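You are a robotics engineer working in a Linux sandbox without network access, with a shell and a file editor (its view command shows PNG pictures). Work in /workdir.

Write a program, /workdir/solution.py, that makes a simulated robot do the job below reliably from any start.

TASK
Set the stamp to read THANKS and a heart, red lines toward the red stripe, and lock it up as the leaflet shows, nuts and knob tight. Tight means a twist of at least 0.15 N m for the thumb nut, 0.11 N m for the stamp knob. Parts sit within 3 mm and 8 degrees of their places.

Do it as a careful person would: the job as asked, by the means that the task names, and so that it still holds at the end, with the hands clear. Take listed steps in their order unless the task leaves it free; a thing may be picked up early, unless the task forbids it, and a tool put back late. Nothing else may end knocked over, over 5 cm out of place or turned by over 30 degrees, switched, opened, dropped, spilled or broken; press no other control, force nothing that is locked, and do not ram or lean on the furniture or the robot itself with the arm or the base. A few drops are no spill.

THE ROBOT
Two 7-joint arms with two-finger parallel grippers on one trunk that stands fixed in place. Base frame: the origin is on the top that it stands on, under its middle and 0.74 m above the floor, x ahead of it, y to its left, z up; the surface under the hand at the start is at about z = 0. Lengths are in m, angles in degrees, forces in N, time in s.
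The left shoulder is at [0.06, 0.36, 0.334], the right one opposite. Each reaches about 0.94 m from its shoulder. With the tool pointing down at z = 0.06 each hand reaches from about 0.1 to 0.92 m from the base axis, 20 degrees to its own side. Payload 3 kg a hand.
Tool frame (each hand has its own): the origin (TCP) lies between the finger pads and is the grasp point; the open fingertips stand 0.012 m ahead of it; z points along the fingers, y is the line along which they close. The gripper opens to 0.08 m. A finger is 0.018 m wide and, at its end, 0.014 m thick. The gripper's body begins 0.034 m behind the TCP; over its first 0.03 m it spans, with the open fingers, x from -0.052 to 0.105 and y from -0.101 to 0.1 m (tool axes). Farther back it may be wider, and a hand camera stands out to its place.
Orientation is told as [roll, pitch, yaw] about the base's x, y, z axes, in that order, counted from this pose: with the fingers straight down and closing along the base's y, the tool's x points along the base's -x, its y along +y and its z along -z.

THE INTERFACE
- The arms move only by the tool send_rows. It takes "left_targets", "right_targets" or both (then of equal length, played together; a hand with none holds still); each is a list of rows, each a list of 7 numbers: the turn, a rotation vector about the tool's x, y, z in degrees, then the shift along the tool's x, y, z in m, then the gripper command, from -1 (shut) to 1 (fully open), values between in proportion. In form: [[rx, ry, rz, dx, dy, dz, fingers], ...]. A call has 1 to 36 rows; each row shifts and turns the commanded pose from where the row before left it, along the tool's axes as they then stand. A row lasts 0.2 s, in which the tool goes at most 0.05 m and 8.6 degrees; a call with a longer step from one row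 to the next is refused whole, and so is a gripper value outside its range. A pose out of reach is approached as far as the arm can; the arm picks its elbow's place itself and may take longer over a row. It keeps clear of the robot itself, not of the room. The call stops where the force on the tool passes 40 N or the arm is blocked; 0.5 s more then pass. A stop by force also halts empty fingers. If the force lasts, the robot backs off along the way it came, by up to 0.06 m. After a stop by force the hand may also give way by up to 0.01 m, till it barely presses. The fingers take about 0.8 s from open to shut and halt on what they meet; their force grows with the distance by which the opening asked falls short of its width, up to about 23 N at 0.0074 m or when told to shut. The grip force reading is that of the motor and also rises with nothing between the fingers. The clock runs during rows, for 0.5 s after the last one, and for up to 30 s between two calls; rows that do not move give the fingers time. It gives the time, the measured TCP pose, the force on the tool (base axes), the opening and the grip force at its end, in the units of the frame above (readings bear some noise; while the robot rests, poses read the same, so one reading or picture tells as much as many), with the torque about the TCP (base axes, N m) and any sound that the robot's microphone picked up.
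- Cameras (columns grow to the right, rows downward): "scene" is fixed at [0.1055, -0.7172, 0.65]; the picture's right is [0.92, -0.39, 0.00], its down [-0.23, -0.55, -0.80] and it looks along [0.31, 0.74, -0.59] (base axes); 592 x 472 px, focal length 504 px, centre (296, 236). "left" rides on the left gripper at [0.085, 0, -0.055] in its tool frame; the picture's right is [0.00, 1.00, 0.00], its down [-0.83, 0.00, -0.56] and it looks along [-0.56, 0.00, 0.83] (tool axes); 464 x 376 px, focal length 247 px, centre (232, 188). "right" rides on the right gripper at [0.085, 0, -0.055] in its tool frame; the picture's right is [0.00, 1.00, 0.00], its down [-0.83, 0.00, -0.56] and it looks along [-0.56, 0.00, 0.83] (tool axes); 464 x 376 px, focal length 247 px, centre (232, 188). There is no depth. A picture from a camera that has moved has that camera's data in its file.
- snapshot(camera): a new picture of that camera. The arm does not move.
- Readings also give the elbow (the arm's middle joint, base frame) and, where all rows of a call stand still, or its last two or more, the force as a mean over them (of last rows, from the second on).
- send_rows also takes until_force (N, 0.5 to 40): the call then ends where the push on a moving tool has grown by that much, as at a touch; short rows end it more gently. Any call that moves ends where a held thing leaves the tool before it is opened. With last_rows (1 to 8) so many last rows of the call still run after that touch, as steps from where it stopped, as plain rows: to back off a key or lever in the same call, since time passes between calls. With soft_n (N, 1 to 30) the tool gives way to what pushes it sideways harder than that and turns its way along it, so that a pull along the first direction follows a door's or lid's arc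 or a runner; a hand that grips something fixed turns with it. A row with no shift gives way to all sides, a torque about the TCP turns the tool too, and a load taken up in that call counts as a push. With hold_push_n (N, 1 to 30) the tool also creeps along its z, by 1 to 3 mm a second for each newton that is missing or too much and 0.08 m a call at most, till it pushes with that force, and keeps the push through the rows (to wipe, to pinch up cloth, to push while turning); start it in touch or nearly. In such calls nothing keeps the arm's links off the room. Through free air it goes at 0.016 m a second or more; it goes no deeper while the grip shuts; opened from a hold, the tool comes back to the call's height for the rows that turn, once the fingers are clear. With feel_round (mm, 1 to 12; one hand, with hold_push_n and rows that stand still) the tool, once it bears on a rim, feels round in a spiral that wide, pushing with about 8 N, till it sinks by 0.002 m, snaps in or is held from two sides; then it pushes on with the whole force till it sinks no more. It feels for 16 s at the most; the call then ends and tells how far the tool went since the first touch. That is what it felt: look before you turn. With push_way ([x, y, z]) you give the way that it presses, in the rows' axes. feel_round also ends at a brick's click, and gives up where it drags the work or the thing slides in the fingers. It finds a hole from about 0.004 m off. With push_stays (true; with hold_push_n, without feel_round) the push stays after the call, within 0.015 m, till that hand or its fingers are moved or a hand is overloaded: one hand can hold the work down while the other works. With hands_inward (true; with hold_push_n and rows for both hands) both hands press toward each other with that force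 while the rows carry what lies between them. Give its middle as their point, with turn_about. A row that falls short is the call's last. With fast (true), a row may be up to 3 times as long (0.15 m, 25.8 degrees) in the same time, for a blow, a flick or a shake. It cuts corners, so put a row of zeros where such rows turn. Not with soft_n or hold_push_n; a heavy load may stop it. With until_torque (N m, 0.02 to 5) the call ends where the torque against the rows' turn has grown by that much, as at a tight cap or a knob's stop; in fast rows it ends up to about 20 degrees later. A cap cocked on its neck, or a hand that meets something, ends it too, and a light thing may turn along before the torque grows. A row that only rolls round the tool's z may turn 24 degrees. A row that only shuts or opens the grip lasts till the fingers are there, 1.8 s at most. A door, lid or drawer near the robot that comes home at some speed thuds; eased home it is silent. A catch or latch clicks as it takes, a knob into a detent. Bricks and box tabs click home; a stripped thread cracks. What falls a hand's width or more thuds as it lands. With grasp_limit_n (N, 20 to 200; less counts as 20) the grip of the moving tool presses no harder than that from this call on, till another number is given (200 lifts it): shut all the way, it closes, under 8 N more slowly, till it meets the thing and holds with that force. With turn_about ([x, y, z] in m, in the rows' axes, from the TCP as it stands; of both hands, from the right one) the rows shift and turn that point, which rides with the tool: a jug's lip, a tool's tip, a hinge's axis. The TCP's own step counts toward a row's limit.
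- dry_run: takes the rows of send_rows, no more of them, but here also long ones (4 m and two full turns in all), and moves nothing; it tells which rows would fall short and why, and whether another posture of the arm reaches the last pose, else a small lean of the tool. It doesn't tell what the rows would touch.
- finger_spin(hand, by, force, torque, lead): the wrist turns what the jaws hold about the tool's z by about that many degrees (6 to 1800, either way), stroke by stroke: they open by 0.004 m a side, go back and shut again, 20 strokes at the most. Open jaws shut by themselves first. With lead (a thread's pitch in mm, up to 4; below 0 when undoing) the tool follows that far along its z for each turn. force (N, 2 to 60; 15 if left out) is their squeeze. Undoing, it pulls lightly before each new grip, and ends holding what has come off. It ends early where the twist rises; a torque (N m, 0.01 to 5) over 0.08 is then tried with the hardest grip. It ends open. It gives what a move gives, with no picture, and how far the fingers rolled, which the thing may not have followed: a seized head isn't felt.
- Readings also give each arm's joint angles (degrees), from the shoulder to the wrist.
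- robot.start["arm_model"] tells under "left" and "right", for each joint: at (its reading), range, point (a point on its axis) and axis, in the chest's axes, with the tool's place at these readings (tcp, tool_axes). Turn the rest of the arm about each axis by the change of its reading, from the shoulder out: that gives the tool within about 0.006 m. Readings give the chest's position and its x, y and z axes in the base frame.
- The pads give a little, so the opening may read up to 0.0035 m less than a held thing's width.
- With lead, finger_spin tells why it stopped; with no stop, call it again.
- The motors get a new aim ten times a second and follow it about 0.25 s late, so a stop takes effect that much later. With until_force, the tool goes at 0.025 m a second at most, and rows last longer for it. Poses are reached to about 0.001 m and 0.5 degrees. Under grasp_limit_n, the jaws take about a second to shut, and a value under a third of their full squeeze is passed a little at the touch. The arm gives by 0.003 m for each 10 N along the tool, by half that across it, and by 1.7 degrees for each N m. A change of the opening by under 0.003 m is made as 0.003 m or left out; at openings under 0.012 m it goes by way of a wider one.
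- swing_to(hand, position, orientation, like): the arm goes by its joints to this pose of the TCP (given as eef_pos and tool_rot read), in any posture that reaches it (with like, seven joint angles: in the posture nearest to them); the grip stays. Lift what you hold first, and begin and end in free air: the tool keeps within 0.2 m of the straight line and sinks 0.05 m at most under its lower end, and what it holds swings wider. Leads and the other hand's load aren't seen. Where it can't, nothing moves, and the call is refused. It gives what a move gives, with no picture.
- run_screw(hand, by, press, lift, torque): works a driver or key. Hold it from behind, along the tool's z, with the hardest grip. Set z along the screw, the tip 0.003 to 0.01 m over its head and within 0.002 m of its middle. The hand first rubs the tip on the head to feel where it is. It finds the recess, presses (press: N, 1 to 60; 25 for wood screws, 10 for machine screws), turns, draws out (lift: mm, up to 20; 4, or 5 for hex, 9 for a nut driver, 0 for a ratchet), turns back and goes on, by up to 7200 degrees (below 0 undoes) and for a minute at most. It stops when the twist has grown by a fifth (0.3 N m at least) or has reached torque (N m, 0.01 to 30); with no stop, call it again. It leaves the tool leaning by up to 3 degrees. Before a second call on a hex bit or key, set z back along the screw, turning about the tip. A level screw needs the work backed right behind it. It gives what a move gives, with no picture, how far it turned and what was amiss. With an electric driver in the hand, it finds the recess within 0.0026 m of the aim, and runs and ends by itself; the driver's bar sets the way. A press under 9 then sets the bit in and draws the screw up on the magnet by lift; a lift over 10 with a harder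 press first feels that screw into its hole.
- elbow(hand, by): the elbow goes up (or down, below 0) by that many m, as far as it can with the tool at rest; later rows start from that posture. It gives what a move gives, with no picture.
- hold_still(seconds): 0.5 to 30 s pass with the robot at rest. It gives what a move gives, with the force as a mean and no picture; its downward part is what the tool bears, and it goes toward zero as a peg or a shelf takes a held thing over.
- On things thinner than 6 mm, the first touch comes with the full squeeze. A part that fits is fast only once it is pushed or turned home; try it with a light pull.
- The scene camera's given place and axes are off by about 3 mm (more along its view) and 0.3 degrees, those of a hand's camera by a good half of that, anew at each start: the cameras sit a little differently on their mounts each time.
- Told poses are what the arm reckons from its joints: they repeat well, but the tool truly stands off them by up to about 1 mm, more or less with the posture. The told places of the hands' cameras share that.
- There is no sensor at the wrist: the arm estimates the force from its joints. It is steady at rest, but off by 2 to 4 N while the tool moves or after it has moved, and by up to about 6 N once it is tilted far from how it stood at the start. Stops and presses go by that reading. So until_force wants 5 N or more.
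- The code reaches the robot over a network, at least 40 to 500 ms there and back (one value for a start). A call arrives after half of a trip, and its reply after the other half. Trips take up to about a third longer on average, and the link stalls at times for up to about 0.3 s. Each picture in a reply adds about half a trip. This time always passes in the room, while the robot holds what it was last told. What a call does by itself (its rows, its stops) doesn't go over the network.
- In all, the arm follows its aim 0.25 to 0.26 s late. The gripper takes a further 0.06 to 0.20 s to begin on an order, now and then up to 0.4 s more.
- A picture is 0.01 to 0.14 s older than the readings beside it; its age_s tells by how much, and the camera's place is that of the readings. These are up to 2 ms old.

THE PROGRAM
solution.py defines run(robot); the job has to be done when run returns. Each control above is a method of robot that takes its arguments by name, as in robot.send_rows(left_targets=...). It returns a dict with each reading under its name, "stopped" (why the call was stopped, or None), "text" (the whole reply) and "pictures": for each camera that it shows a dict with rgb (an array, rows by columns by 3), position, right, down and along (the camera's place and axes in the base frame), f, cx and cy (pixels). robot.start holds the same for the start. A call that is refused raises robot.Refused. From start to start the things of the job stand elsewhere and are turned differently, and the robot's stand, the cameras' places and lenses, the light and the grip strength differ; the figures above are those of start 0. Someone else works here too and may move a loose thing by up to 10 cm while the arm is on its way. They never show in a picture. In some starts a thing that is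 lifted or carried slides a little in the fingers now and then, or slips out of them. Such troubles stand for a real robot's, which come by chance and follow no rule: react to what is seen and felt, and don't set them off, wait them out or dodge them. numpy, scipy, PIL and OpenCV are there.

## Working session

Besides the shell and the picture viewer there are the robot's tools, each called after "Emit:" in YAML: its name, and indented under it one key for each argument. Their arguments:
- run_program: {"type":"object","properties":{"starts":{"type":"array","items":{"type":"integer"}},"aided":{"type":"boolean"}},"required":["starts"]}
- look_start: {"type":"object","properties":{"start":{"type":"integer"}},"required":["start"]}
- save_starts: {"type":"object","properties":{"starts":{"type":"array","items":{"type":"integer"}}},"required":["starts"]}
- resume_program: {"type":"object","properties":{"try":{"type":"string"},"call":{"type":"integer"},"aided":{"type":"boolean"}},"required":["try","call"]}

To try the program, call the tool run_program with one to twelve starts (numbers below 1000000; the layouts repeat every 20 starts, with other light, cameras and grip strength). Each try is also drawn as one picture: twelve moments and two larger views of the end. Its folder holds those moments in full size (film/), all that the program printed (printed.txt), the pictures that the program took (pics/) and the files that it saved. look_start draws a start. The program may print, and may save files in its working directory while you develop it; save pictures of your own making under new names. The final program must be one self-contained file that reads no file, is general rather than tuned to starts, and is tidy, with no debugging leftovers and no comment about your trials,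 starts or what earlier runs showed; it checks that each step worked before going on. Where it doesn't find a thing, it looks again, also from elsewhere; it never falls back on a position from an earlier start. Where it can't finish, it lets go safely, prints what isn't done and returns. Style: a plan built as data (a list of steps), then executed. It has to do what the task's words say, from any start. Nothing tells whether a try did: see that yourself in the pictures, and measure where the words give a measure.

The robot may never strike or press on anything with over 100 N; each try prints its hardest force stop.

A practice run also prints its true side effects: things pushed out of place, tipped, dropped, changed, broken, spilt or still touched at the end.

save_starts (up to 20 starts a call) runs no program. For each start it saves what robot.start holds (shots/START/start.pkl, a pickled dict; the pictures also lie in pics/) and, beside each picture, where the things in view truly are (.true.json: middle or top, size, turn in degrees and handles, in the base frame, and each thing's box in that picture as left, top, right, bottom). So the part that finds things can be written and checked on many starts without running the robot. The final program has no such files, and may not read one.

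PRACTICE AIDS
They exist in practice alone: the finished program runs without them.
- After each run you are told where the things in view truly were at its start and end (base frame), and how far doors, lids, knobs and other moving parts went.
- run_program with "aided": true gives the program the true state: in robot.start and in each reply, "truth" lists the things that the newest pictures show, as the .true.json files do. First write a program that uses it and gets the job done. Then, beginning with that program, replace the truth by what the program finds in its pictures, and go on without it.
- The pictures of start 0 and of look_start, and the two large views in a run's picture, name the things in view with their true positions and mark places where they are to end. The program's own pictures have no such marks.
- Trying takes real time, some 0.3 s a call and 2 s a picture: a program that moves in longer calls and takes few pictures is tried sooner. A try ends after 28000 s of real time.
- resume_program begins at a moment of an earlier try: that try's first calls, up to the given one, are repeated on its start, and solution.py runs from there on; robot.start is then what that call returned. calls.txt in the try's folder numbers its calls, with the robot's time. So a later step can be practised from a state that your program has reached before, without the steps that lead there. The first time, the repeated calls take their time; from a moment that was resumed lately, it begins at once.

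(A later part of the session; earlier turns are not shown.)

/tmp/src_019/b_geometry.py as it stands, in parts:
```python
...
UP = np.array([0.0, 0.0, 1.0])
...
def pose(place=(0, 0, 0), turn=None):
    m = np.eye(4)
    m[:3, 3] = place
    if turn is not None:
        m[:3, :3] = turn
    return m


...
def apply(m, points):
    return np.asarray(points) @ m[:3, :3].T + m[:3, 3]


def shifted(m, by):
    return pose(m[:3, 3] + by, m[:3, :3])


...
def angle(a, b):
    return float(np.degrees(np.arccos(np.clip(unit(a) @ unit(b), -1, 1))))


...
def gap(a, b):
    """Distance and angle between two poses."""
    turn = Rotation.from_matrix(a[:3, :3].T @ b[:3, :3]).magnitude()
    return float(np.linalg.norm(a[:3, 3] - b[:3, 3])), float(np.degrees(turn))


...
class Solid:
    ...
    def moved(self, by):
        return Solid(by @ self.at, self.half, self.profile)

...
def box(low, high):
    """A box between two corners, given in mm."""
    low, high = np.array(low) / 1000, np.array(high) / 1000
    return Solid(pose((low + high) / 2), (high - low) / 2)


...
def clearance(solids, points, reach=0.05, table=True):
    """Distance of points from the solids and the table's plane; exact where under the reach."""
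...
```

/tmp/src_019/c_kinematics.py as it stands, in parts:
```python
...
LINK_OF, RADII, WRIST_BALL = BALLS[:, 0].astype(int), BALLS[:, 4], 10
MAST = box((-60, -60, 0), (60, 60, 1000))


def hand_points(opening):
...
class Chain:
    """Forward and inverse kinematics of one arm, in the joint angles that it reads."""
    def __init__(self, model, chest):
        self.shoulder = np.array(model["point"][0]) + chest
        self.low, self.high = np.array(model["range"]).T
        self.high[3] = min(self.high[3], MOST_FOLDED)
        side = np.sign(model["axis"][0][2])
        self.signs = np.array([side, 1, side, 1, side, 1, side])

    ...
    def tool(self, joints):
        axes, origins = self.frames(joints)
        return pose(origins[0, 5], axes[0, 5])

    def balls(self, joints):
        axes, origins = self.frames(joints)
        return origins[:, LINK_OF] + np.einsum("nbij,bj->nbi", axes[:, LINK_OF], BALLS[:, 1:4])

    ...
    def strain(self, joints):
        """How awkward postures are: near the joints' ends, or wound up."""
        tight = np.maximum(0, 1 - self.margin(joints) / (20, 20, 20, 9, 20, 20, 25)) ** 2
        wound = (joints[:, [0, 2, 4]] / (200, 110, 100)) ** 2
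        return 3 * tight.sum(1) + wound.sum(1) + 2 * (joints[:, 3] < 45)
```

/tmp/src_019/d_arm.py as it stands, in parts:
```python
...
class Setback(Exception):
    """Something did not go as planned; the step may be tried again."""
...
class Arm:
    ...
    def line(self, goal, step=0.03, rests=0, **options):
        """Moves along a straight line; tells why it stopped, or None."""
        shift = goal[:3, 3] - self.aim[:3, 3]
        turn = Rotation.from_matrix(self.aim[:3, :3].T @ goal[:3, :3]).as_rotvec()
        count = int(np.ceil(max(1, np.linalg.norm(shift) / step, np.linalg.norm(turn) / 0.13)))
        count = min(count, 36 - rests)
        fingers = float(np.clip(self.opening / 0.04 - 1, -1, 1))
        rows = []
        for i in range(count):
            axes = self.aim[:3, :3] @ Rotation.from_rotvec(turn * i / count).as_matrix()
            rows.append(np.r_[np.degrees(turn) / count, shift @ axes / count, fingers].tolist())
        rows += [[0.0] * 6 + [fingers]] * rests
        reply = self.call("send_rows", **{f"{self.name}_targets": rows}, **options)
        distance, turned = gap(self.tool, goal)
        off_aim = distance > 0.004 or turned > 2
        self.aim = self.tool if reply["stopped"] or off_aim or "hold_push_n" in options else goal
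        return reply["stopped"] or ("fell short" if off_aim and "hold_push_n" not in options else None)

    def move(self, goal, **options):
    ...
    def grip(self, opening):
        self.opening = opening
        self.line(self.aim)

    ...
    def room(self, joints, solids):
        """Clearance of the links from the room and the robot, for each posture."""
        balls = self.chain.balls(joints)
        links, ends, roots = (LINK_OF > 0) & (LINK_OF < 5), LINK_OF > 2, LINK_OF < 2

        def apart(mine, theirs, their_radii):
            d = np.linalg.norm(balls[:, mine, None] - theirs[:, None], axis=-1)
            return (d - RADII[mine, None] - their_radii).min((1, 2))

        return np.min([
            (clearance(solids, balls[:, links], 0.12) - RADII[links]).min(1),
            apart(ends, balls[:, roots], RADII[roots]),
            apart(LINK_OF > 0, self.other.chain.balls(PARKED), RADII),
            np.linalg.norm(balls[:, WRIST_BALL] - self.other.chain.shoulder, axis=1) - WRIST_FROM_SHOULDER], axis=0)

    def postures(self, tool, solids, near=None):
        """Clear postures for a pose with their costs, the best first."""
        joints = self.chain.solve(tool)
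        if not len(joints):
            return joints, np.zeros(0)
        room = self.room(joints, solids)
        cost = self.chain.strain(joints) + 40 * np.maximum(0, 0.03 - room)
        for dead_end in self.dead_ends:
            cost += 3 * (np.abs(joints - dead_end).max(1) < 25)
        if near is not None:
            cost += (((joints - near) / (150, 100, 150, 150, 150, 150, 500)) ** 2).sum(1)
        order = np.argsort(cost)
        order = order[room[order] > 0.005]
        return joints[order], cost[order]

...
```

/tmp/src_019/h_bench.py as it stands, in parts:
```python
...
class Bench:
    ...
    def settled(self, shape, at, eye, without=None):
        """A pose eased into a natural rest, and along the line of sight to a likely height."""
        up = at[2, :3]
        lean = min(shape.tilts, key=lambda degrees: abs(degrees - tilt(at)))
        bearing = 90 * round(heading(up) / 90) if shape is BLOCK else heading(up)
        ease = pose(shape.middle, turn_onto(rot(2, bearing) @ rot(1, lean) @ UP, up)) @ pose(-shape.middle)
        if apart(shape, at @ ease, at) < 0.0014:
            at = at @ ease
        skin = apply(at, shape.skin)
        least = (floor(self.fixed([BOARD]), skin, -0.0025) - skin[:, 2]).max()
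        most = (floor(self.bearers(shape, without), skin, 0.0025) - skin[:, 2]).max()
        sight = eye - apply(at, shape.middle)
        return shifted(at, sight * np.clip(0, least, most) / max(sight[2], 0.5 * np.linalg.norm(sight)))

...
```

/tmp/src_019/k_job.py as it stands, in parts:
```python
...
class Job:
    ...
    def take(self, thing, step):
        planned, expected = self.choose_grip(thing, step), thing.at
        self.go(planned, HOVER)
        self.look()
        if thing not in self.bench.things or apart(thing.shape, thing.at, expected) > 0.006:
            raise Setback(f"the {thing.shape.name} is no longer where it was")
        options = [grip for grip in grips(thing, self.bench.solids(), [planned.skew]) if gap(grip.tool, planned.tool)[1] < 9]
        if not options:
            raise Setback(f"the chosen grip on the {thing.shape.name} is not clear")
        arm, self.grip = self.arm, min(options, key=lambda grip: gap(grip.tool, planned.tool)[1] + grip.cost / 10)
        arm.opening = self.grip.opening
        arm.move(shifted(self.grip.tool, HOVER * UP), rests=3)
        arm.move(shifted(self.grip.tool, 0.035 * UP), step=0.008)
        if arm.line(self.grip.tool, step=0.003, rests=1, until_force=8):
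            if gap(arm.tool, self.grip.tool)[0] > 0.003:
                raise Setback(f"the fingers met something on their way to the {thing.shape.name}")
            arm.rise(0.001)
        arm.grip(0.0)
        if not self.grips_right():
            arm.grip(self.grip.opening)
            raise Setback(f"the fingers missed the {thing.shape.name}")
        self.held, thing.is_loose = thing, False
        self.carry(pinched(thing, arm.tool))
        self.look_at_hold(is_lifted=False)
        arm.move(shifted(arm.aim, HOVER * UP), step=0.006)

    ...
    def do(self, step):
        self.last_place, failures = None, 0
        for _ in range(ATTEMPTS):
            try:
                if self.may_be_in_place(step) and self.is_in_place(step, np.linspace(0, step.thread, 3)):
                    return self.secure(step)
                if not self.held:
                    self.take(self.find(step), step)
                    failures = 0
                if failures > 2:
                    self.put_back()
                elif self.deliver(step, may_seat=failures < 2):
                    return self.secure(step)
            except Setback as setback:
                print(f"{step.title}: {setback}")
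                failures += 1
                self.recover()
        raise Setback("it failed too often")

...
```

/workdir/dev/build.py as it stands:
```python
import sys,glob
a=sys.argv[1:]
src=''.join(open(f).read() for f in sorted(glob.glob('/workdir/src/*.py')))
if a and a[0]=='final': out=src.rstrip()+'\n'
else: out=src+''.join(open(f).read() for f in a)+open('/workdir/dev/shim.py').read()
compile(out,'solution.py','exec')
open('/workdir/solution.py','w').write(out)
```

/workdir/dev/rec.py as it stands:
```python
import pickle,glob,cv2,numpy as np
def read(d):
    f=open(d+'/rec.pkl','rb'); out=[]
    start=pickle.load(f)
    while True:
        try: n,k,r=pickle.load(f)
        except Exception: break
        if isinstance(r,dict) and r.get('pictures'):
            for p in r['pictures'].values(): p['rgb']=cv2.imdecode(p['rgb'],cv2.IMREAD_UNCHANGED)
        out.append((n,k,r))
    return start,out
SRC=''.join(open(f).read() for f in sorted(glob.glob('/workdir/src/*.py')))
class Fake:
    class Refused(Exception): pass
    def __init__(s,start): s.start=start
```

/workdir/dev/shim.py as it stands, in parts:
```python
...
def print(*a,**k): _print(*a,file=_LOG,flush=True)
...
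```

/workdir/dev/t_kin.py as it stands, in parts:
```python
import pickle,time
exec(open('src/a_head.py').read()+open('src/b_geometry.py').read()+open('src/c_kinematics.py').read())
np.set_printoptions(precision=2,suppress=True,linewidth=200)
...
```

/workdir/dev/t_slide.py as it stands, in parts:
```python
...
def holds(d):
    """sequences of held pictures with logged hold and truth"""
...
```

View /workdir/v.png

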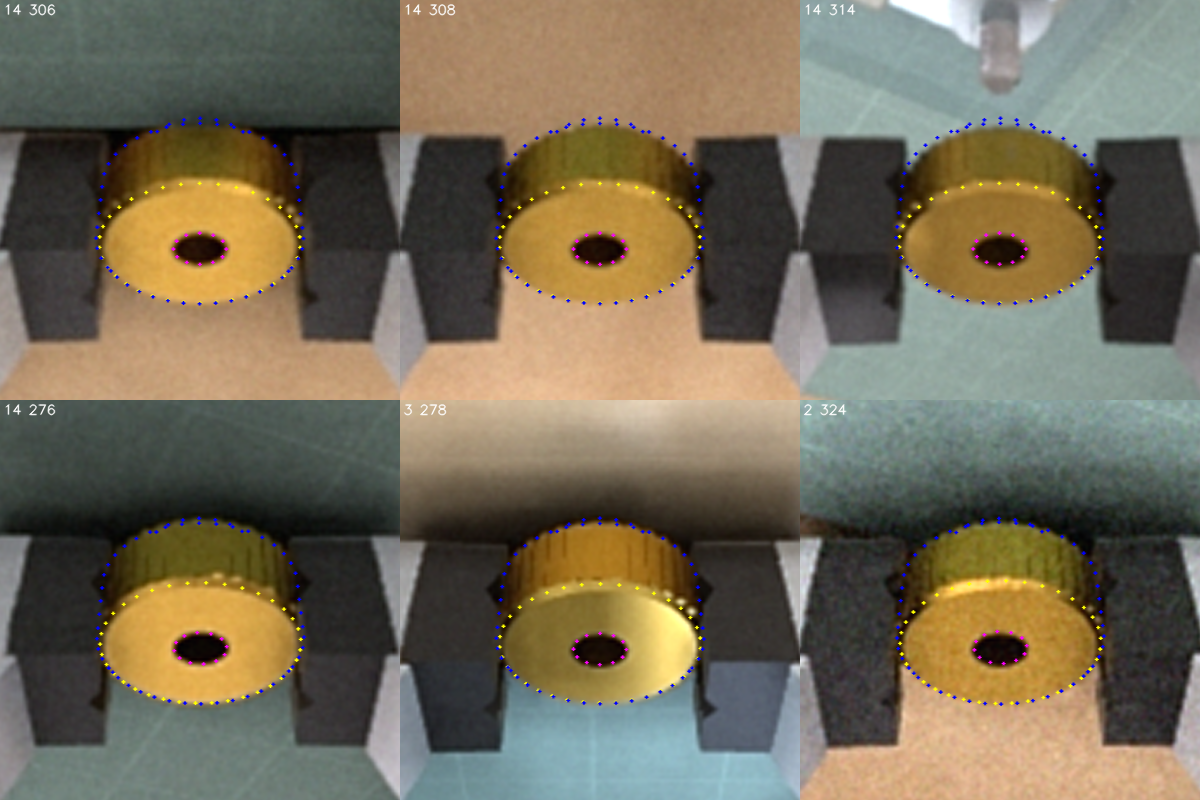

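```bash
cd /workdir && python3 - <<'E'
def rep(f,a,b):
    s=open(f).read(); assert s.count(a)==1,(f,a,s.count(a)); open(f,'w').write(s.replace(a,b))
rep('src/h_bench.py','''        sight = eye - apply(at, shape.middle)
        return shifted(at, sight * np.clip(0, least, most) / max(sight[2], 0.5 * np.linalg.norm(sight)))''',
'''        sight = eye - apply(at, shape.middle)
        return shifted(at, sight * min(least, most, key=abs) / max(sight[2], 0.5 * np.linalg.norm(sight)))''')
rep('src/c_kinematics.py','''MAST = box((-60, -60, 0), (60, 60, 1000))
''','''MAST = box((-60, -60, 0), (60, 60, 1000))
PLINTH = turned([(98, 0), (98, 155)])
''')
rep('src/c_kinematics.py','''        self.low, self.high = np.array(model["range"]).T
''','''        self.plinth = PLINTH.moved(pose(self.shoulder * (1, 1, 0)))
        self.low, self.high = np.array(model["range"]).T
''')
rep('src/d_arm.py','''            apart(ends, balls[:, roots], RADII[roots]),
''','''            (clearance([self.chain.plinth, self.other.chain.plinth], balls[:, ends], 0.12, table=False) - RADII[ends]).min(1),
            apart(ends, balls[:, roots], RADII[roots]),
''')
rep('src/d_arm.py','''        off_aim = distance > 0.004 or turned > 2
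        self.aim = self.tool if reply["stopped"] or off_aim or "hold_push_n" in options else goal
        return reply["stopped"] or ("fell short" if off_aim and "hold_push_n" not in options else None)
''','''        if reply["stopped"] or "hold_push_n" in options:
            self.aim = self.tool
            return reply["stopped"]
        if distance > 0.004 or turned > 2:
            self.aim = self.tool
            self.dead_ends.append(self.joints)
            return "fell short"
        self.aim = goal
        return None
''')
rep('src/d_arm.py','''        cost = self.chain.strain(joints) + 40 * np.maximum(0, 0.03 - room)
        for dead_end in self.dead_ends:
            cost += 3 * (np.abs(joints - dead_end).max(1) < 25)
''','''        failures = np.zeros(len(joints))
        for dead_end in self.dead_ends:
            distance, turned = gap(tool, self.chain.tool(dead_end))
            failures += (np.abs(joints - dead_end).max(1) < 20) | (distance < 0.05 and turned < 7)
        cost = self.chain.strain(joints) + 40 * np.maximum(0, 0.03 - room) + 3 * failures
''')
rep('src/d_arm.py','''        order = order[room[order] > 0.005]
''','''        order = order[(room[order] > 0.005) & (failures[order] < 3)]
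''')
rep('src/k_job.py','''        if arm.line(self.grip.tool, step=0.003, rests=1, until_force=8):
            if gap(arm.tool, self.grip.tool)[0] > 0.003:
                raise Setback(f"the fingers met something on their way to the {thing.shape.name}")
''','''        if stopped := arm.line(self.grip.tool, step=0.003, rests=1, until_force=8):
            if gap(arm.tool, self.grip.tool)[0] > 0.003:
                raise Setback(f"the fingers do not get down to the {thing.shape.name}: {stopped}")
''')
rep('src/k_job.py','''        self.last_place, failures = None, 0
''','''        self.last_place, failures = None, 0
        for arm in self.arms:
            arm.dead_ends.clear()
''')
E
sed -n '/#340 /,/#346 /p' runs/018_start4/log.txt | cut -c1-220; cat dev/t_plan3.py | head -40
```

```text
  #340 snapshot left
  hold support 0.70 moved [-0. -0. -0.] 0.0deg
< look_at_hold cpu0.3 [-4.8 -0.1 33.4] ax[10.1  0.2] | stamp knob err(tool) [ 0.1 -0.   0.1] tilt 0.1/0 yaw -0.2/-90.0
< look cpu1.2 n12
> seat tighten the knob 
  #341 swing_to l t920 [0.353,-0.0407,0.1338] [0.3,10.0,-22.6] F[1.4,-0.7,-0.8] w0.0321 J[23,16,29,132,-4,44,33] dJ1  
  #342 send_rows l t921 [0.3529,-0.0407,0.1338] [0.4,10.1,-22.7] F[1.7,-0.9,-1.2] w0.0321 J[23,16,29,132,-4,44,33]  
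  #343 snapshot left
  hold support 0.78 moved [-1.5 -0.  -0.5] 4.1deg
< look_at_hold cpu0.3 [-6.4 -0.1 32.9] ax[5.9 0.2] | stamp knob err(tool) [-2.3  0.2  2.4] tilt 4.2/4 yaw -90.5/-179.0
< look cpu1.1 n12
< refit_frame cpu0.0 [ 0.3522 -0.0402  0.006 ] -90.36
  #344 send_rows l t923 [0.3495,-0.0393,0.1341] [0.0,5.7,-22.7] F[0.3,-1.3,-1.4] w0.0321 J[24,14,29,135,-6,38,35]  
  #345 send_rows l t925 [0.3495,-0.039,0.0981] [0.1,5.9,-22.7] F[-0.2,-0.2,0.7] w0.0321 J[25,19,27,135,-10,34,37]  
  #346 snapshot left
import sys;sys.path.insert(0,'/workdir/dev')
from plan0 import *
import json
def layout(n):
    T={}
    for c in('scene','left','right'):
        for t in json.load(open(f'/workdir/shots/{n}/pics/000_{c}.true.json'))['things']: T[(t['name'],tuple(t['centre']))]=t
    return list(T.values())
def simulate(job,thing,step):
    """plays the transfers without physics"""
    out=''
    for k in range(6):
        t=time.time()
        try: g=job.choose_grip(thing,step)
        except Setback: return out+' FAIL'
        hold=pinched(thing,g.tool); sol=job.bench.solids(thing)
        for d in job.destinations:
            r=reached(g.arm,d(hold,g.opening),sol,HOVER,g.posture)
            if r: break
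        thing.at=r.tool@hold; out+=f" {g.arm.name[0]}{angle(g.tool[:3,2],-UP):.0f}>{angle(r.tool[:3,2],-UP):.0f}(t{tilt(thing.at):.0f},{time.time()-t:.0f}s)"
        if r.is_seat: return out
        thing.at=shifted(thing.at,-.001*UP)
    return out+' LOOP'
if __name__=='__main__':
  rng=np.random.default_rng(int(sys.argv[1]))
  for n in map(int,sys.argv[3:]):
    job,st=fake_job(n); b=job.bench; L=layout(n); fr=[t for t in L if 'frame' in t['name']]
    if not fr: continue
    b.frame=pose((*fr[0]['centre'][:2],.006),rot(2,-90))
    base=[Thing(BLOCK,BLOCK.resting(np.r_[t['centre'][:2],.006],0,t['yaw'])) for t in L if 'block' in t['name']]
    for kind in sys.argv[2].split(','):
        shape,step={'b':(BLOCK,PLAN[rng.integers(7)]),'n':(NUT,PLAN[8]),'k':(KNOB,PLAN[10])}[kind[0]]
        while True:
            at=shape.resting(apply(b.frame,(rng.uniform(-.35,.35),rng.uniform(-.17,.11),0)),int(kind[1:]),rng.uniform(0,360))
            b.things=list(base if shape is BLOCK else base[:2])
            if clearance(b.obstacles(None),apply(at,shape.skin),table=False).min()>.005: break
        th=Thing(shape,at,glyph=step.glyph,sharpness=1); b.things.append(th); p=apply(inverse(b.frame),th.middle)
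        print(n,kind,p[:2].round(2),simulate(job,th,step),flush=True)
```

```bash
cd /workdir && export OMP_NUM_THREADS=1; (python3 dev/replay.py /tmp/src_018 runs/018_start4 | tail -1) 2>&1 | tail -3; ls /tmp/holds_018* && python3 dev/t_hold4.py /tmp/holds_018_start4.pkl
```

```text
runs/018_start4 50 359 359
/tmp/holds_018_start4.pkl
_start4 338 knob - mv [1.1 0.1 0.2] err [-0.7  0.6  0.1] [0.78, 0.77] tilt 0/0
_start4 343 knob L mv [-1.2 -0.1 -2.8] err [-0.2 -0.1  0.8] [0.83, 0.41, 0.41] tilt 5/4
block 34 rms new/old [1.3  1.48 0.57 1.23 1.48 0.52 0.76 0.77]
plate 4 rms new/old [1.44 1.35 0.32 0.5  1.3  0.26 1.15 0.52]
nut 8 rms new/old [0.31 0.24 0.51 0.34 0.24 0.55 0.21 0.22]
knob 4 rms new/old [0.45 0.49 0.48 1.66 0.44 1.73 0.52 0.1 ]
_start4 [ 83.8  -0.4 -54.6] block11 [-0.6 -0.9  0.3] nut8 [-0.1 -0.1  0.3] knob4 [-0.3  0.1  0.4]
_start4 [ 86.2  -0.2 -55.6] block23 [-0.6  1.5  0.2] plate4 [1.3 1.1 0.3]
```

```bash
cd /workdir && sed -n '/#335 /,/#341 /p' runs/018_start4/log.txt | grep "#" | cut -c1-170; python3 - <<'E'
import sys;sys.path.insert(0,'/workdir/dev')
from data import *
st,calls=read('runs/018_start4'); ch=Chain(st['arm_model']['left'],np.array(st['chest position']))
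q0=np.array(calls[338][2]['left_joint angles']); q1=np.array(calls[340][2]['left_joint angles']); print(calls[340][0],calls[340][2]['clock']-calls[338][2]['clock'])
for q in np.linspace(q0,q1,9): t=ch.tool(q); print(t[:3,3],apply(t,(-.0048,0,.0334)),round(angle(t[:3,2],-UP)))
print([(t['name'],t['centre']) for t in calls[339][2]['truth']+calls[342][2]['truth']])
E
```

```text
  #335 send_rows l t904 [0.2783,-0.3543,0.0748] [0.1,10.1,67.6] F[0.2,0.0,0.1] w0.0481 J[30,74,62,79,-64,57,-194]  
  #336 send_rows l t908 [0.2782,-0.3538,0.0399] [0.1,10.1,67.6] F[0.0,-0.6,0.4] w0.0481 J[32,77,59,77,-65,55,-194] {'until_force': 8} 
  #337 send_rows l t909 [0.2783,-0.3538,0.0399] [0.1,10.1,67.6] F[0.3,0.0,0.2] w0.0321 J[32,77,59,77,-65,55,-194]  
  #338 snapshot left
  #339 send_rows l t912 [0.2784,-0.3541,0.0896] [0.1,10.1,67.6] F[0.2,-0.1,-0.4] w0.0321 J[30,72,62,79,-63,58,-194]  
  #340 snapshot left
  #341 swing_to l t920 [0.353,-0.0407,0.1338] [0.3,10.0,-22.6] F[1.4,-0.7,-0.8] w0.0321 J[23,16,29,132,-4,44,33] dJ1  
swing_to 7.600000000000023
[ 0.2779 -0.3541  0.0899] [ 0.2774 -0.3551  0.0561] 10
[ 0.269  -0.3288  0.0979] [ 0.2659 -0.3279  0.0643] 8
[ 0.268  -0.2976  0.1016] [ 0.2622 -0.2959  0.0684] 6
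[ 0.274  -0.2617  0.1034] [ 0.2664 -0.2604  0.0706] 5
[ 0.2857 -0.2221  0.1054] [ 0.2776 -0.222   0.0726] 6
[ 0.3014 -0.1795  0.1089] [ 0.2942 -0.1807  0.0759] 8
[ 0.3191 -0.1347  0.1147] [ 0.314  -0.1365  0.0814] 9
[ 0.3368 -0.0882  0.1231] [ 0.3342 -0.0893  0.0895] 10
[ 0.3529 -0.0407  0.1337] [ 0.3519 -0.0402  0.1   ] 10
[('letter k block', [0.353, -0.061, 0.021]), ('heart block', [0.353, -0.103, 0.021]), ('letter a block', [0.353, -0.018, 0.021]), ('letter s block', [0.353, -0.082, 0.021]), ('letter t block', [0.353, 0.024, 0.021]), ('letter n block', [0.353, -0.039, 0.021]), ('letter h block', [0.353, 0.002, 0.021]), ('locking plate', [0.352, -0.04, 0.044]), ('thumb nut', [0.354, 0.049, 0.049]), ('thumb nut', [0.352, -0.127, 0.049]), ('stamp knob', [0.278, -0.355, 0.078]), ('stamp parts board', [0.323, -0.04, 0.008]), ('stamp frame', [0.353, -0.039, 0.029]), ('stamp leaflet', [0.593, -0.04, 0.133]), ('letter k block', [0.353, -0.061, 0.021]), ('heart block', [0.353, -0.103, 0.021]), ('letter a block', [0.353, -0.018, 0.021]), ('letter s block', [0.353, -0.082, 0.021]), ('letter t block', [0.353, 0.024, 0.021]), ('letter n block', [0.353, -0.039, 0.021]), ('letter h block', [0.353, 0.002, 0.021]), ('locking plate', [0.352, -0.04, 0.044]), ('thumb nut', [0.354, 0.049, 0.049]), ('thumb nut', [0.352, -0.127, 0.049]), ('stamp knob', [0.353, -0.041, 0.125]), ('stamp frame', [0.353, -0.039, 0.029]), ('stamp parts board', [0.323, -0.04, 0.008]), ('letter e block', [0.408, 0.141, 0.021]), ('stamp leaflet', [0.593, -0.04, 0.133]), ('letter r block', [0.268, 0.265, 0.021])]
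```

```bash
cd /workdir
python3 dev/build.py dev/x_log.py && rm -rf /tmp/src_021 && cp -r src /tmp/src_021 && OMP_NUM_THREADS=1 python3 dev/t_plan3.py 1 b0,k76 5 8 | tail
```

```text
5 b0 [ 0.32 -0.13]  l10>10(t0,0s)
5 k76 [-0.13 -0.05]  l35>41(t0,1s) r0>0(t0,1s)
8 b0 [ 0.03 -0.16]  r0>0(t0,0s)
8 k76 [ 0.03 -0.08]  l30>46(t0,1s) r0>0(t0,1s)
```

Emit:
run_program:
  starts: [45,48,46,50,51,52,55,57,58,59,44,56]
  aided: true

```text
start 45: the program ran to its end; ended at 1289 s after 425 calls; force stops 0; side effects: none; picture: runs/021_start45/film.png
truly, at the start (base frame, m): letter k block middle [0.25, 0.315, 0.021], turned -178.0 degrees; heart block middle [0.426, 0.343, 0.021], turned -17.0 degrees; letter a block middle [0.333, 0.255, 0.021], turned 62.0 degrees; letter s block middle [0.251, 0.036, 0.021], turned 145.0 degrees; letter t block middle [0.436, 0.231, 0.021], turned 5.0 degrees; letter n block middle [0.34, -0.012, 0.021], turned 0.0 degrees; letter h block middle [0.254, 0.22, 0.021], turned 103.0 degrees; locking plate middle [0.33, -0.15, 0.014], turned 1.0 degrees; thumb nut middle [0.382, -0.283, 0.013], turned 10.0 degrees; thumb nut middle [0.539, -0.249, 0.011], turned -86.0 degrees; stamp knob middle [0.343, -0.078, 0.021], turned 137.0 degrees; stamp leaflet middle [0.643, 0.01, 0.133], turned -90.0 degrees; stamp frame middle [0.403, 0.01, 0.029], turned -90.0 degrees; stamp parts board middle [0.373, 0.01, 0.008], turned -90.0 degrees; letter r block middle [0.318, 0.315, 0.021], turned 0.0 degrees; letter e block middle [0.458, 0.191, 0.021], turned -90.0 degrees
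truly, at the end (base frame, m): letter k block middle [0.402, -0.01, 0.021], turned -90.0 degrees; heart block middle [0.403, -0.053, 0.021], turned -90.0 degrees; letter a block middle [0.403, 0.032, 0.021], turned -90.0 degrees; letter s block middle [0.403, -0.032, 0.021], turned -90.0 degrees; letter t block middle [0.403, 0.074, 0.021], turned -90.0 degrees; letter n block middle [0.402, 0.011, 0.021], turned -90.0 degrees; letter h block middle [0.403, 0.053, 0.021], turned -90.0 degrees; locking plate middle [0.402, 0.01, 0.044], turned -90.0 degrees; thumb nut middle [0.402, -0.078, 0.049], turned 91.0 degrees; thumb nut middle [0.403, 0.098, 0.049], turned 31.0 degrees; stamp knob middle [0.402, 0.01, 0.066], turned -157.0 degrees; teal stitched napkin middle [0.336, 0.602, 0.001], its own corners [[0.468, 0.48, 0.001], [0.459, 0.724, 0.002], [0.213, 0.718, 0.001], [0.221, 0.474, 0.003]], 100% lying open; letter r block middle [0.318, 0.315, 0.021], turned 0.0 degrees

start 48: the program ran to its end; ended at 588 s after 319 calls; force stops 0; side effects: none; picture: runs/021_start48/film.png
truly, at the start (base frame, m): letter k block middle [0.271, 0.277, 0.021], turned -46.0 degrees; heart block middle [0.237, 0.346, 0.021], turned -96.0 degrees; letter a block middle [0.245, 0.417, 0.021], turned -100.0 degrees; letter s block middle [0.219, 0.105, 0.021], turned 74.0 degrees; letter t block middle [0.472, 0.212, 0.021], turned -76.0 degrees; letter n block middle [0.281, 0.314, 0.021], turned 0.0 degrees; letter h block middle [0.253, 0.194, 0.021], turned 134.0 degrees; locking plate middle [0.405, -0.279, 0.012], turned -179.0 degrees; thumb nut middle [0.49, -0.125, 0.013], turned 20.0 degrees; thumb nut middle [0.398, -0.209, 0.013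], turned 144.0 degrees; stamp knob middle [0.501, -0.18, 0.021], turned 130.0 degrees; letter e block middle [0.458, 0.291, 0.021], turned -90.0 degrees; stamp leaflet middle [0.643, 0.11, 0.133], turned -90.0 degrees; letter r block middle [0.318, 0.415, 0.021], turned 0.0 degrees; stamp frame middle [0.403, 0.11, 0.029], turned -90.0 degrees; stamp parts board middle [0.373, 0.11, 0.008], turned -90.0 degrees
truly, at the end (base frame, m): letter k block middle [0.403, 0.088, 0.021], turned -90.0 degrees; heart block middle [0.403, 0.046, 0.021], turned -90.0 degrees; letter a block middle [0.403, 0.131, 0.021], turned -90.0 degrees; letter s block middle [0.403, 0.068, 0.021], turned -90.0 degrees; letter t block middle [0.403, 0.172, 0.021], turned -90.0 degrees; letter n block middle [0.403, 0.109, 0.021], turned -90.0 degrees; letter h block middle [0.402, 0.152, 0.021], turned -90.0 degrees; locking plate middle [0.405, -0.279, 0.012], turned -179.0 degrees; thumb nut middle [0.49, -0.125, 0.013], turned 20.0 degrees; thumb nut middle [0.398, -0.209, 0.013], turned 144.0 degrees; stamp knob middle [0.501, -0.18, 0.021], turned 130.0 degrees; teal stitched napkin middle [0.336, 0.702, 0.001], its own corners [[0.468, 0.58, 0.001], [0.459, 0.824, 0.002], [0.212, 0.818, 0.001], [0.221, 0.574, 0.003]], 100% lying open; letter r block middle [0.318, 0.415, 0.021], turned 0.0 degrees

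start 46: the program ran to its end; ended at 1162 s after 343 calls; force stops 0; side effects: none; picture: runs/021_start46/film.png
truly, at the start (base frame, m): letter k block middle [0.191, 0.083, 0.021], turned -87.0 degrees; heart block middle [0.371, 0.193, 0.021], turned 29.0 degrees; letter a block middle [0.29, 0.122, 0.021], turned -74.0 degrees; letter s block middle [0.21, -0.066, 0.021], turned 176.0 degrees; letter t block middle [0.422, 0.009, 0.021], turned -149.0 degrees; letter n block middle [0.197, 0.199, 0.021], turned 81.0 degrees; letter h block middle [0.301, 0.371, 0.015], turned -61.0 degrees; locking plate middle [0.429, -0.374, 0.014], turned -110.0 degrees; thumb nut middle [0.315, -0.302, 0.013], turned -2.0 degrees; thumb nut middle [0.275, -0.243, 0.013], turned -38.0 degrees; stamp knob middle [0.329, -0.37, 0.021], turned -118.0 degrees; stamp leaflet middle [0.593, -0.04, 0.133], turned -90.0 degrees; stamp frame middle [0.353, -0.04, 0.029], turned -90.0 degrees; letter e block middle [0.408, 0.141, 0.021], turned -90.0 degrees; stamp parts board middle [0.323, -0.04, 0.008], turned -90.0 degrees
truly, at the end (base frame, m): letter k block middle [0.352, -0.06, 0.021], turned -90.0 degrees; heart block middle [0.352, -0.102, 0.021], turned -90.0 degrees; letter a block middle [0.352, -0.018, 0.021], turned -90.0 degrees; letter s block middle [0.352, -0.081, 0.021], turned -90.0 degrees; letter t block middle [0.352, 0.024, 0.021], turned -90.0 degrees; letter n block middle [0.352, -0.039, 0.021], turned -90.0 degrees; letter h block middle [0.352, 0.003, 0.021], turned -90.0 degrees; locking plate middle [0.352, -0.04, 0.044], turned -90.0 degrees; thumb nut middle [0.352, -0.127, 0.049], turned -21.0 degrees; thumb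 nut middle [0.352, 0.049, 0.049], turned -59.0 degrees; stamp knob middle [0.352, -0.04, 0.066], turned 158.0 degrees; teal stitched napkin middle [0.286, 0.552, 0.001], its own corners [[0.418, 0.43, 0.001], [0.409, 0.674, 0.002], [0.163, 0.668, 0.001], [0.171, 0.424, 0.003]], 100% lying open

start 50: the program ran to its end; ended at 1126 s after 364 calls; force stops 0; side effects: none; picture: runs/021_start50/film.png
truly, at the start (base frame, m): letter k block middle [0.378, 0.271, 0.021], turned 69.0 degrees; heart block middle [0.331, 0.17, 0.021], turned 63.0 degrees; letter a block middle [0.283, 0.241, 0.021], turned -60.0 degrees; letter s block middle [0.308, 0.12, 0.021], turned 146.0 degrees; letter t block middle [0.5, 0.04, 0.021], turned 160.0 degrees; letter n block middle [0.276, 0.301, 0.021], turned 10.0 degrees; letter h block middle [0.385, 0.382, 0.021], turned 162.0 degrees; locking plate middle [0.448, -0.235, 0.024], turned -90.0 degrees; thumb nut middle [0.325, -0.158, 0.013], turned -119.0 degrees; thumb nut middle [0.422, -0.368, 0.013], turned 7.0 degrees; stamp knob middle [0.358, -0.228, 0.021], turned 67.0 degrees; stamp leaflet middle [0.644, 0.025, 0.133], turned -90.0 degrees; letter r block middle [0.318, 0.315, 0.021], turned 0.0 degrees; letter e block middle [0.458, 0.191, 0.021], turned -90.0 degrees; stamp frame middle [0.403, 0.01, 0.029], turned -90.0 degrees; teal stitched napkin middle [0.336, 0.602, 0.001], its own corners [[0.468, 0.48, 0.001], [0.459, 0.724, 0.002], [0.213, 0.718, 0.001], [0.221, 0.474, 0.003]], 100% lying open
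truly, at the end (base frame, m): letter k block middle [0.403, -0.011, 0.021], turned -90.0 degrees; heart block middle [0.403, -0.053, 0.021], turned -90.0 degrees; letter a block middle [0.403, 0.031, 0.021], turned -90.0 degrees; letter s block middle [0.403, -0.032, 0.021], turned -90.0 degrees; letter t block middle [0.403, 0.074, 0.021], turned -90.0 degrees; letter n block middle [0.403, 0.01, 0.021], turned -90.0 degrees; letter h block middle [0.403, 0.053, 0.021], turned -90.0 degrees; locking plate middle [0.403, 0.01, 0.044], turned -90.0 degrees; thumb nut middle [0.403, 0.098, 0.049], turned -142.0 degrees; thumb nut middle [0.403, -0.078, 0.049], turned -16.0 degrees; stamp knob middle [0.403, 0.01, 0.066], turned 178.0 degrees; teal stitched napkin middle [0.336, 0.602, 0.001], its own corners [[0.468, 0.48, 0.001], [0.459, 0.724, 0.002], [0.213, 0.718, 0.001], [0.221, 0.474, 0.003]], 100% lying open; letter r block middle [0.318, 0.315, 0.021], turned 0.0 degrees

start 51: the program ran to its end; ended at 1191 s after 407 calls; force stops 0; side effects: none; picture: runs/021_start51/film.png
truly, at the start (base frame, m): letter k block middle [0.216, 0.223, 0.021], turned -134.0 degrees; heart block middle [0.226, -0.051, 0.021], turned 14.0 degrees; letter a block middle [0.305, 0.099, 0.021], turned -152.0 degrees; letter s block middle [0.41, 0.316, 0.021], turned 154.0 degrees; letter t block middle [0.426, -0.056, 0.021], turned -9.0 degrees; letter n block middle [0.302, 0.167, 0.021], turned 6.0 degrees; letter h block middle [0.392, 0.228, 0.021], turned 14.0 degrees; locking plate middle [0.43, -0.372, 0.014], turned -145.0 degrees; thumb nut middle [0.308, -0.241, 0.013], turned -14.0 degrees; thumb nut middle [0.336, -0.328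, 0.013], turned 35.0 degrees; stamp knob middle [0.274, -0.403, 0.021], turned -121.0 degrees; stamp leaflet middle [0.597, -0.035, 0.133], turned -89.0 degrees; letter e block middle [0.408, 0.141, 0.021], turned -90.0 degrees; stamp frame middle [0.353, -0.04, 0.029], turned -90.0 degrees; letter r block middle [0.268, 0.265, 0.021], turned 0.0 degrees; stamp parts board middle [0.323, -0.04, 0.008], turned -90.0 degrees
truly, at the end (base frame, m): letter k block middle [0.353, -0.06, 0.021], turned -90.0 degrees; heart block middle [0.353, -0.102, 0.021], turned -90.0 degrees; letter a block middle [0.353, -0.018, 0.021], turned -90.0 degrees; letter s block middle [0.353, -0.081, 0.021], turned -90.0 degrees; letter t block middle [0.353, 0.024, 0.021], turned -90.0 degrees; letter n block middle [0.353, -0.039, 0.021], turned -90.0 degrees; letter h block middle [0.353, 0.003, 0.021], turned -90.0 degrees; locking plate middle [0.352, -0.039, 0.044], turned -90.0 degrees; thumb nut middle [0.353, 0.049, 0.049], turned -34.0 degrees; thumb nut middle [0.353, -0.127, 0.049], turned 14.0 degrees; stamp knob middle [0.352, -0.039, 0.066], turned 17.0 degrees; teal stitched napkin middle [0.286, 0.552, 0.001], its own corners [[0.418, 0.43, 0.001], [0.409, 0.674, 0.002], [0.162, 0.668, 0.001], [0.171, 0.424, 0.003]], 100% lying open

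start 52: the program ran to its end; ended at 1204 s after 355 calls; force stops 0; side effects: none; picture: runs/021_start52/film.png
truly, at the start (base frame, m): letter k block middle [0.271, -0.009, 0.021], turned 154.0 degrees; heart block middle [0.343, 0.014, 0.021], turned -121.0 degrees; letter a block middle [0.271, 0.172, 0.021], turned 60.0 degrees; letter s block middle [0.303, 0.044, 0.021], turned -180.0 degrees; letter t block middle [0.47, 0.006, 0.021], turned -70.0 degrees; letter n block middle [0.322, -0.156, 0.021], turned 23.0 degrees; letter h block middle [0.253, 0.088, 0.021], turned 46.0 degrees; locking plate middle [0.459, -0.442, 0.02], turned -102.0 degrees; thumb nut middle [0.496, -0.333, 0.013], turned 15.0 degrees; thumb nut middle [0.396, -0.392, 0.013], turned 152.0 degrees; stamp knob middle [0.346, -0.448, 0.021], turned -147.0 degrees; stamp leaflet middle [0.643, -0.09, 0.133], turned -90.0 degrees; letter e block middle [0.458, 0.091, 0.021], turned -90.0 degrees; stamp frame middle [0.403, -0.09, 0.029], turned -90.0 degrees; stamp parts board middle [0.373, -0.09, 0.008], turned -90.0 degrees; letter r block middle [0.318, 0.215, 0.021], turned 0.0 degrees
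truly, at the end (base frame, m): letter k block middle [0.402, -0.111, 0.021], turned -90.0 degrees; heart block middle [0.403, -0.153, 0.021], turned -90.0 degrees; letter a block middle [0.402, -0.068, 0.021], turned -90.0 degrees; letter s block middle [0.402, -0.132, 0.021], turned -90.0 degrees; letter t block middle [0.402, -0.026, 0.021], turned -90.0 degrees; letter n block middle [0.402, -0.09, 0.021], turned -90.0 degrees; letter h block middle [0.402, -0.047, 0.021], turned -90.0 degrees; locking plate middle [0.403, -0.089, 0.044], turned -90.0 degrees; thumb nut middle [0.402, -0.002, 0.049], turned -7.0 degrees; thumb nut middle [0.402, -0.178, 0.049], turned 133.0 degrees; stamp knob middle [0.403, -0.089, 0.066], turned -155.0 degrees; teal stitched napkin middle [0.336, 0.502, 0.001], its own corners [[0.468, 0.38, 0.001], [0.459, 0.624, 0.002], [0.213, 0.618, 0.001], [0.221, 0.374, 0.003]], 100% lying open

start 55: the program ran to its end; ended at 1384 s after 415 calls; force stops 0; side effects: none; picture: runs/021_start55/film.png
truly, at the start (base frame, m): letter k block middle [0.367, 0.352, 0.015], turned -155.0 degrees; heart block middle [0.372, 0.234, 0.021], turned 42.0 degrees; letter a block middle [0.195, 0.113, 0.021], turned 63.0 degrees; letter s block middle [0.306, -0.099, 0.021], turned 174.0 degrees; letter t block middle [0.452, -0.024, 0.021], turned -38.0 degrees; letter n block middle [0.272, 0.033, 0.021], turned 8.0 degrees; letter h block middle [0.288, -0.03, 0.021], turned -51.0 degrees; locking plate middle [0.398, -0.285, 0.024], turned -90.0 degrees; thumb nut middle [0.455, -0.339, 0.013], turned 54.0 degrees; thumb nut middle [0.296, -0.149, 0.013], turned -136.0 degrees; stamp knob middle [0.303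, -0.358, 0.021], turned 59.0 degrees; stamp leaflet middle [0.593, -0.04, 0.133], turned -90.0 degrees; letter e block middle [0.408, 0.141, 0.021], turned -90.0 degrees; stamp frame middle [0.353, -0.04, 0.029], turned -90.0 degrees
truly, at the end (base frame, m): letter k block middle [0.352, -0.061, 0.021], turned -90.0 degrees; heart block middle [0.352, -0.103, 0.021], turned -90.0 degrees; letter a block middle [0.353, -0.019, 0.021], turned -90.0 degrees; letter s block middle [0.352, -0.082, 0.021], turned -90.0 degrees; letter t block middle [0.353, 0.023, 0.021], turned -90.0 degrees; letter n block middle [0.353, -0.04, 0.021], turned -90.0 degrees; letter h block middle [0.353, 0.002, 0.021], turned -90.0 degrees; locking plate middle [0.353, -0.04, 0.044], turned -91.0 degrees; thumb nut middle [0.352, -0.128, 0.049], turned -30.0 degrees; thumb nut middle [0.354, 0.048, 0.049], turned -159.0 degrees; stamp knob middle [0.353, -0.04, 0.066], turned -145.0 degrees; teal stitched napkin middle [0.286, 0.552, 0.001], its own corners [[0.418, 0.43, 0.001], [0.409, 0.674, 0.002], [0.163, 0.668, 0.001], [0.171, 0.424, 0.003]], 100% lying open

start 57: the program ran to its end; ended at 1154 s after 385 calls; force stops 0; side effects: none; picture: runs/021_start57/film.png
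truly, at the start (base frame, m): letter k block middle [0.177, 0.168, 0.021], turned -45.0 degrees; heart block middle [0.216, 0.096, 0.021], turned 160.0 degrees; letter a block middle [0.384, 0.283, 0.021], turned 66.0 degrees; letter s block middle [0.285, 0.378, 0.021], turned -113.0 degrees; letter t block middle [0.46, 0.151, 0.021], turned -117.0 degrees; letter n block middle [0.179, -0.003, 0.021], turned -138.0 degrees; letter h block middle [0.249, -0.044, 0.021], turned 127.0 degrees; locking plate middle [0.364, -0.322, 0.021], turned -151.0 degrees; thumb nut middle [0.342, -0.283, 0.013], turned 178.0 degrees; thumb nut middle [0.302, -0.132, 0.013], turned -165.0 degrees; stamp knob middle [0.293, -0.204, 0.021], turned 118.0 degrees; letter e block middle [0.408, 0.191, 0.021], turned -90.0 degrees; stamp leaflet middle [0.593, 0.01, 0.133], turned -90.0 degrees; letter r block middle [0.268, 0.315, 0.021], turned 0.0 degrees
truly, at the end (base frame, m): letter k block middle [0.352, -0.01, 0.021], turned -90.0 degrees; heart block middle [0.352, -0.052, 0.021], turned -90.0 degrees; letter a block middle [0.352, 0.032, 0.021], turned -90.0 degrees; letter s block middle [0.352, -0.031, 0.021], turned -90.0 degrees; letter t block middle [0.352, 0.074, 0.021], turned -90.0 degrees; letter n block middle [0.352, 0.011, 0.021], turned -90.0 degrees; letter h block middle [0.352, 0.053, 0.021], turned -90.0 degrees; locking plate middle [0.353, 0.01, 0.044], turned 90.0 degrees; thumb nut middle [0.352, -0.077, 0.049], turned 158.0 degrees; thumb nut middle [0.352, 0.099, 0.049], turned 178.0 degrees; stamp knob middle [0.353, 0.01, 0.066], turned -151.0 degrees; teal stitched napkin middle [0.286, 0.602, 0.001], its own corners [[0.418, 0.48, 0.001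], [0.409, 0.724, 0.002], [0.162, 0.718, 0.001], [0.171, 0.474, 0.003]], 100% lying open

start 58: the program ran to its end; ended at 1205 s after 415 calls; force stops 0; side effects: none; picture: runs/021_start58/film.png
truly, at the start (base frame, m): letter k block middle [0.427, 0.277, 0.021], turned 10.0 degrees; heart block middle [0.272, 0.25, 0.021], turned 27.0 degrees; letter a block middle [0.417, 0.355, 0.021], turned 80.0 degrees; letter s block middle [0.285, 0.192, 0.021], turned 89.0 degrees; letter t block middle [0.518, -0.1, 0.021], turned 98.0 degrees; letter n block middle [0.323, 0.356, 0.021], turned 27.0 degrees; letter h block middle [0.261, 0.002, 0.021], turned 84.0 degrees; locking plate middle [0.447, -0.355, 0.019], turned -89.0 degrees; thumb nut middle [0.518, -0.287, 0.013], turned -58.0 degrees; thumb nut middle [0.389, -0.239, 0.013], turned 70.0 degrees; stamp knob middle [0.333, -0.358, 0.021], turned 120.0 degrees; letter e block middle [0.458, 0.191, 0.021], turned -90.0 degrees; stamp leaflet middle [0.643, 0.01, 0.133], turned -90.0 degrees; letter r block middle [0.318, 0.315, 0.021], turned 0.0 degrees; stamp frame middle [0.403, 0.01, 0.029], turned -90.0 degrees; stamp parts board middle [0.373, 0.01, 0.008], turned -90.0 degrees
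truly, at the end (base frame, m): letter k block middle [0.403, -0.01, 0.021], turned -90.0 degrees; heart block middle [0.404, -0.052, 0.021], turned -90.0 degrees; letter a block middle [0.403, 0.032, 0.021], turned -90.0 degrees; letter s block middle [0.403, -0.031, 0.021], turned -90.0 degrees; letter t block middle [0.403, 0.074, 0.021], turned -90.0 degrees; letter n block middle [0.403, 0.011, 0.021], turned -90.0 degrees; letter h block middle [0.403, 0.053, 0.021], turned -90.0 degrees; locking plate middle [0.403, 0.011, 0.044], turned -90.0 degrees; thumb nut middle [0.404, -0.077, 0.049], turned -80.0 degrees; thumb nut middle [0.403, 0.099, 0.049], turned 49.0 degrees; stamp knob middle [0.403, 0.011, 0.066], turned 85.0 degrees; teal stitched napkin middle [0.336, 0.602, 0.001], its own corners [[0.468, 0.48, 0.001], [0.459, 0.724, 0.002], [0.212, 0.718, 0.001], [0.221, 0.474, 0.003]], 100% lying open; letter r block middle [0.318, 0.315, 0.021], turned 0.0 degrees

start 59: the program ran to its end; ended at 1386 s after 471 calls; force stops 0; side effects: none; picture: runs/021_start59/film.png
truly, at the start (base frame, m): letter k block middle [0.314, 0.408, 0.021], turned 153.0 degrees; heart block middle [0.224, 0.067, 0.021], turned 76.0 degrees; letter a block middle [0.303, 0.099, 0.021], turned -58.0 degrees; letter s block middle [0.184, 0.202, 0.021], turned -150.0 degrees; letter t block middle [0.403, 0.028, 0.021], turned 103.0 degrees; letter n block middle [0.203, 0.153, 0.021], turned 170.0 degrees; letter h block middle [0.256, -0.011, 0.021], turned -138.0 degrees; locking plate middle [0.444, -0.256, 0.02], turned -8.0 degrees; thumb nut middle [0.463, -0.194, 0.013], turned 45.0 degrees; thumb nut middle [0.277, -0.062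, 0.013], turned -139.0 degrees; stamp knob middle [0.288, -0.121, 0.021], turned -40.0 degrees; letter e block middle [0.408, 0.241, 0.021], turned -90.0 degrees; letter r block middle [0.268, 0.365, 0.021], turned 0.0 degrees; stamp leaflet middle [0.593, 0.06, 0.133], turned -90.0 degrees; stamp frame middle [0.353, 0.06, 0.029], turned -90.0 degrees; stamp parts board middle [0.323, 0.06, 0.008], turned -90.0 degrees
truly, at the end (base frame, m): letter k block middle [0.352, 0.039, 0.021], turned -90.0 degrees; heart block middle [0.353, -0.003, 0.021], turned -90.0 degrees; letter a block middle [0.353, 0.082, 0.021], turned -90.0 degrees; letter s block middle [0.353, 0.018, 0.021], turned -90.0 degrees; letter t block middle [0.353, 0.124, 0.021], turned -90.0 degrees; letter n block middle [0.353, 0.061, 0.021], turned -90.0 degrees; letter h block middle [0.353, 0.103, 0.021], turned -90.0 degrees; locking plate middle [0.352, 0.06, 0.044], turned 90.0 degrees; thumb nut middle [0.352, -0.028, 0.049], turned 29.0 degrees; thumb nut middle [0.353, 0.148, 0.049], turned -149.0 degrees; stamp knob middle [0.352, 0.06, 0.066], turned -178.0 degrees; teal stitched napkin middle [0.286, 0.652, 0.001], its own corners [[0.418, 0.53, 0.001], [0.409, 0.774, 0.002], [0.163, 0.768, 0.001], [0.171, 0.524, 0.003]], 100% lying open; letter r block middle [0.268, 0.365, 0.021], turned 0.0 degrees

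start 44: the program ran to its end; ended at 274 s after 146 calls; force stops 0; side effects: none; picture: runs/021_start44/film.png
truly, at the start (base frame, m): letter k block middle [0.412, 0.338, 0.021], turned -75.0 degrees; heart block middle [0.212, 0.219, 0.021], turned -142.0 degrees; letter a block middle [0.289, 0.339, 0.021], turned -38.0 degrees; letter s block middle [0.294, 0.083, 0.021], turned 24.0 degrees; letter t block middle [0.461, -0.028, 0.021], turned -152.0 degrees; letter n block middle [0.198, 0.035, 0.021], turned -98.0 degrees; letter h block middle [0.172, -0.025, 0.021], turned 80.0 degrees; locking plate middle [0.428, -0.338, 0.022], turned 34.0 degrees; thumb nut middle [0.278, -0.225, 0.013], turned -90.0 degrees; thumb nut middle [0.298, -0.294, 0.013], turned -12.0 degrees; stamp knob middle [0.278, -0.355, 0.028], turned -90.0 degrees; stamp leaflet middle [0.593, -0.04, 0.133], turned -90.0 degrees; letter e block middle [0.408, 0.141, 0.021], turned -90.0 degrees; letter r block middle [0.268, 0.265, 0.021], turned 0.0 degrees; stamp frame middle [0.353, -0.04, 0.029], turned -90.0 degrees; stamp parts board middle [0.323, -0.04, 0.008], turned -90.0 degrees
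truly, at the end (base frame, m): letter k block middle [0.412, 0.338, 0.021], turned -75.0 degrees; heart block middle [0.212, 0.219, 0.021], turned -142.0 degrees; letter a block middle [0.289, 0.339, 0.021], turned -38.0 degrees; letter s block middle [0.294, 0.083, 0.021], turned 24.0 degrees; letter t block middle [0.353, 0.023, 0.021], turned -90.0 degrees; letter n block middle [0.198, 0.035, 0.021], turned -98.0 degrees; letter h block middle [0.17, -0.019, 0.015], turned 81.0 degrees; locking plate middle [0.428, -0.338, 0.022], turned 34.0 degrees; thumb nut middle [0.278, -0.225, 0.013], turned -90.0 degrees; thumb nut middle [0.298, -0.294, 0.013], turned -12.0 degrees; stamp knob middle [0.278, -0.355, 0.028], turned -90.0 degrees; teal stitched napkin middle [0.286, 0.552, 0.001], its own corners [[0.418, 0.43, 0.001], [0.409, 0.674, 0.002], [0.163, 0.668, 0.001], [0.171, 0.424, 0.003]], 100% lying open

start 56: the program ran to its end; ended at 1077 s after 331 calls; force stops 0; side effects: none; picture: runs/021_start56/film.png
truly, at the start (base frame, m): letter k block middle [0.227, 0.279, 0.021], turned -120.0 degrees; heart block middle [0.442, 0.404, 0.015], turned -107.0 degrees; letter a block middle [0.33, 0.118, 0.021], turned 111.0 degrees; letter s block middle [0.269, 0.329, 0.021], turned -84.0 degrees; letter t block middle [0.394, 0.17, 0.021], turned -9.0 degrees; letter n block middle [0.316, 0.176, 0.021], turned 147.0 degrees; letter h block middle [0.248, 0.222, 0.021], turned -45.0 degrees; locking plate middle [0.409, -0.29, 0.014], turned -70.0 degrees; thumb nut middle [0.514, -0.28, 0.013], turned 157.0 degrees; thumb nut middle [0.353, -0.079, 0.013], turned 168.0 degrees; stamp knob middle [0.328, -0.305,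 0.028], turned -90.0 degrees; stamp leaflet middle [0.643, 0.01, 0.133], turned -90.0 degrees; letter e block middle [0.458, 0.191, 0.021], turned -90.0 degrees; letter r block middle [0.318, 0.315, 0.021], turned 0.0 degrees; stamp frame middle [0.403, 0.01, 0.029], turned -90.0 degrees
truly, at the end (base frame, m): letter k block middle [0.402, -0.01, 0.021], turned -90.0 degrees; heart block middle [0.402, -0.052, 0.021], turned -90.0 degrees; letter a block middle [0.402, 0.032, 0.021], turned -90.0 degrees; letter s block middle [0.402, -0.032, 0.021], turned -90.0 degrees; letter t block middle [0.402, 0.074, 0.021], turned -90.0 degrees; letter n block middle [0.402, 0.011, 0.021], turned -90.0 degrees; letter h block middle [0.402, 0.053, 0.021], turned -90.0 degrees; locking plate middle [0.403, 0.011, 0.044], turned -90.0 degrees; thumb nut middle [0.402, -0.077, 0.049], turned 133.0 degrees; thumb nut middle [0.403, 0.099, 0.049], turned 146.0 degrees; stamp knob middle [0.403, 0.011, 0.066], turned -89.0 degrees; teal stitched napkin middle [0.336, 0.602, 0.001], its own corners [[0.468, 0.48, 0.001], [0.459, 0.724, 0.002], [0.213, 0.718, 0.001], [0.221, 0.474, 0.003]], 100% lying open; letter r block middle [0.318, 0.315, 0.021], turned 0.0 degrees
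```

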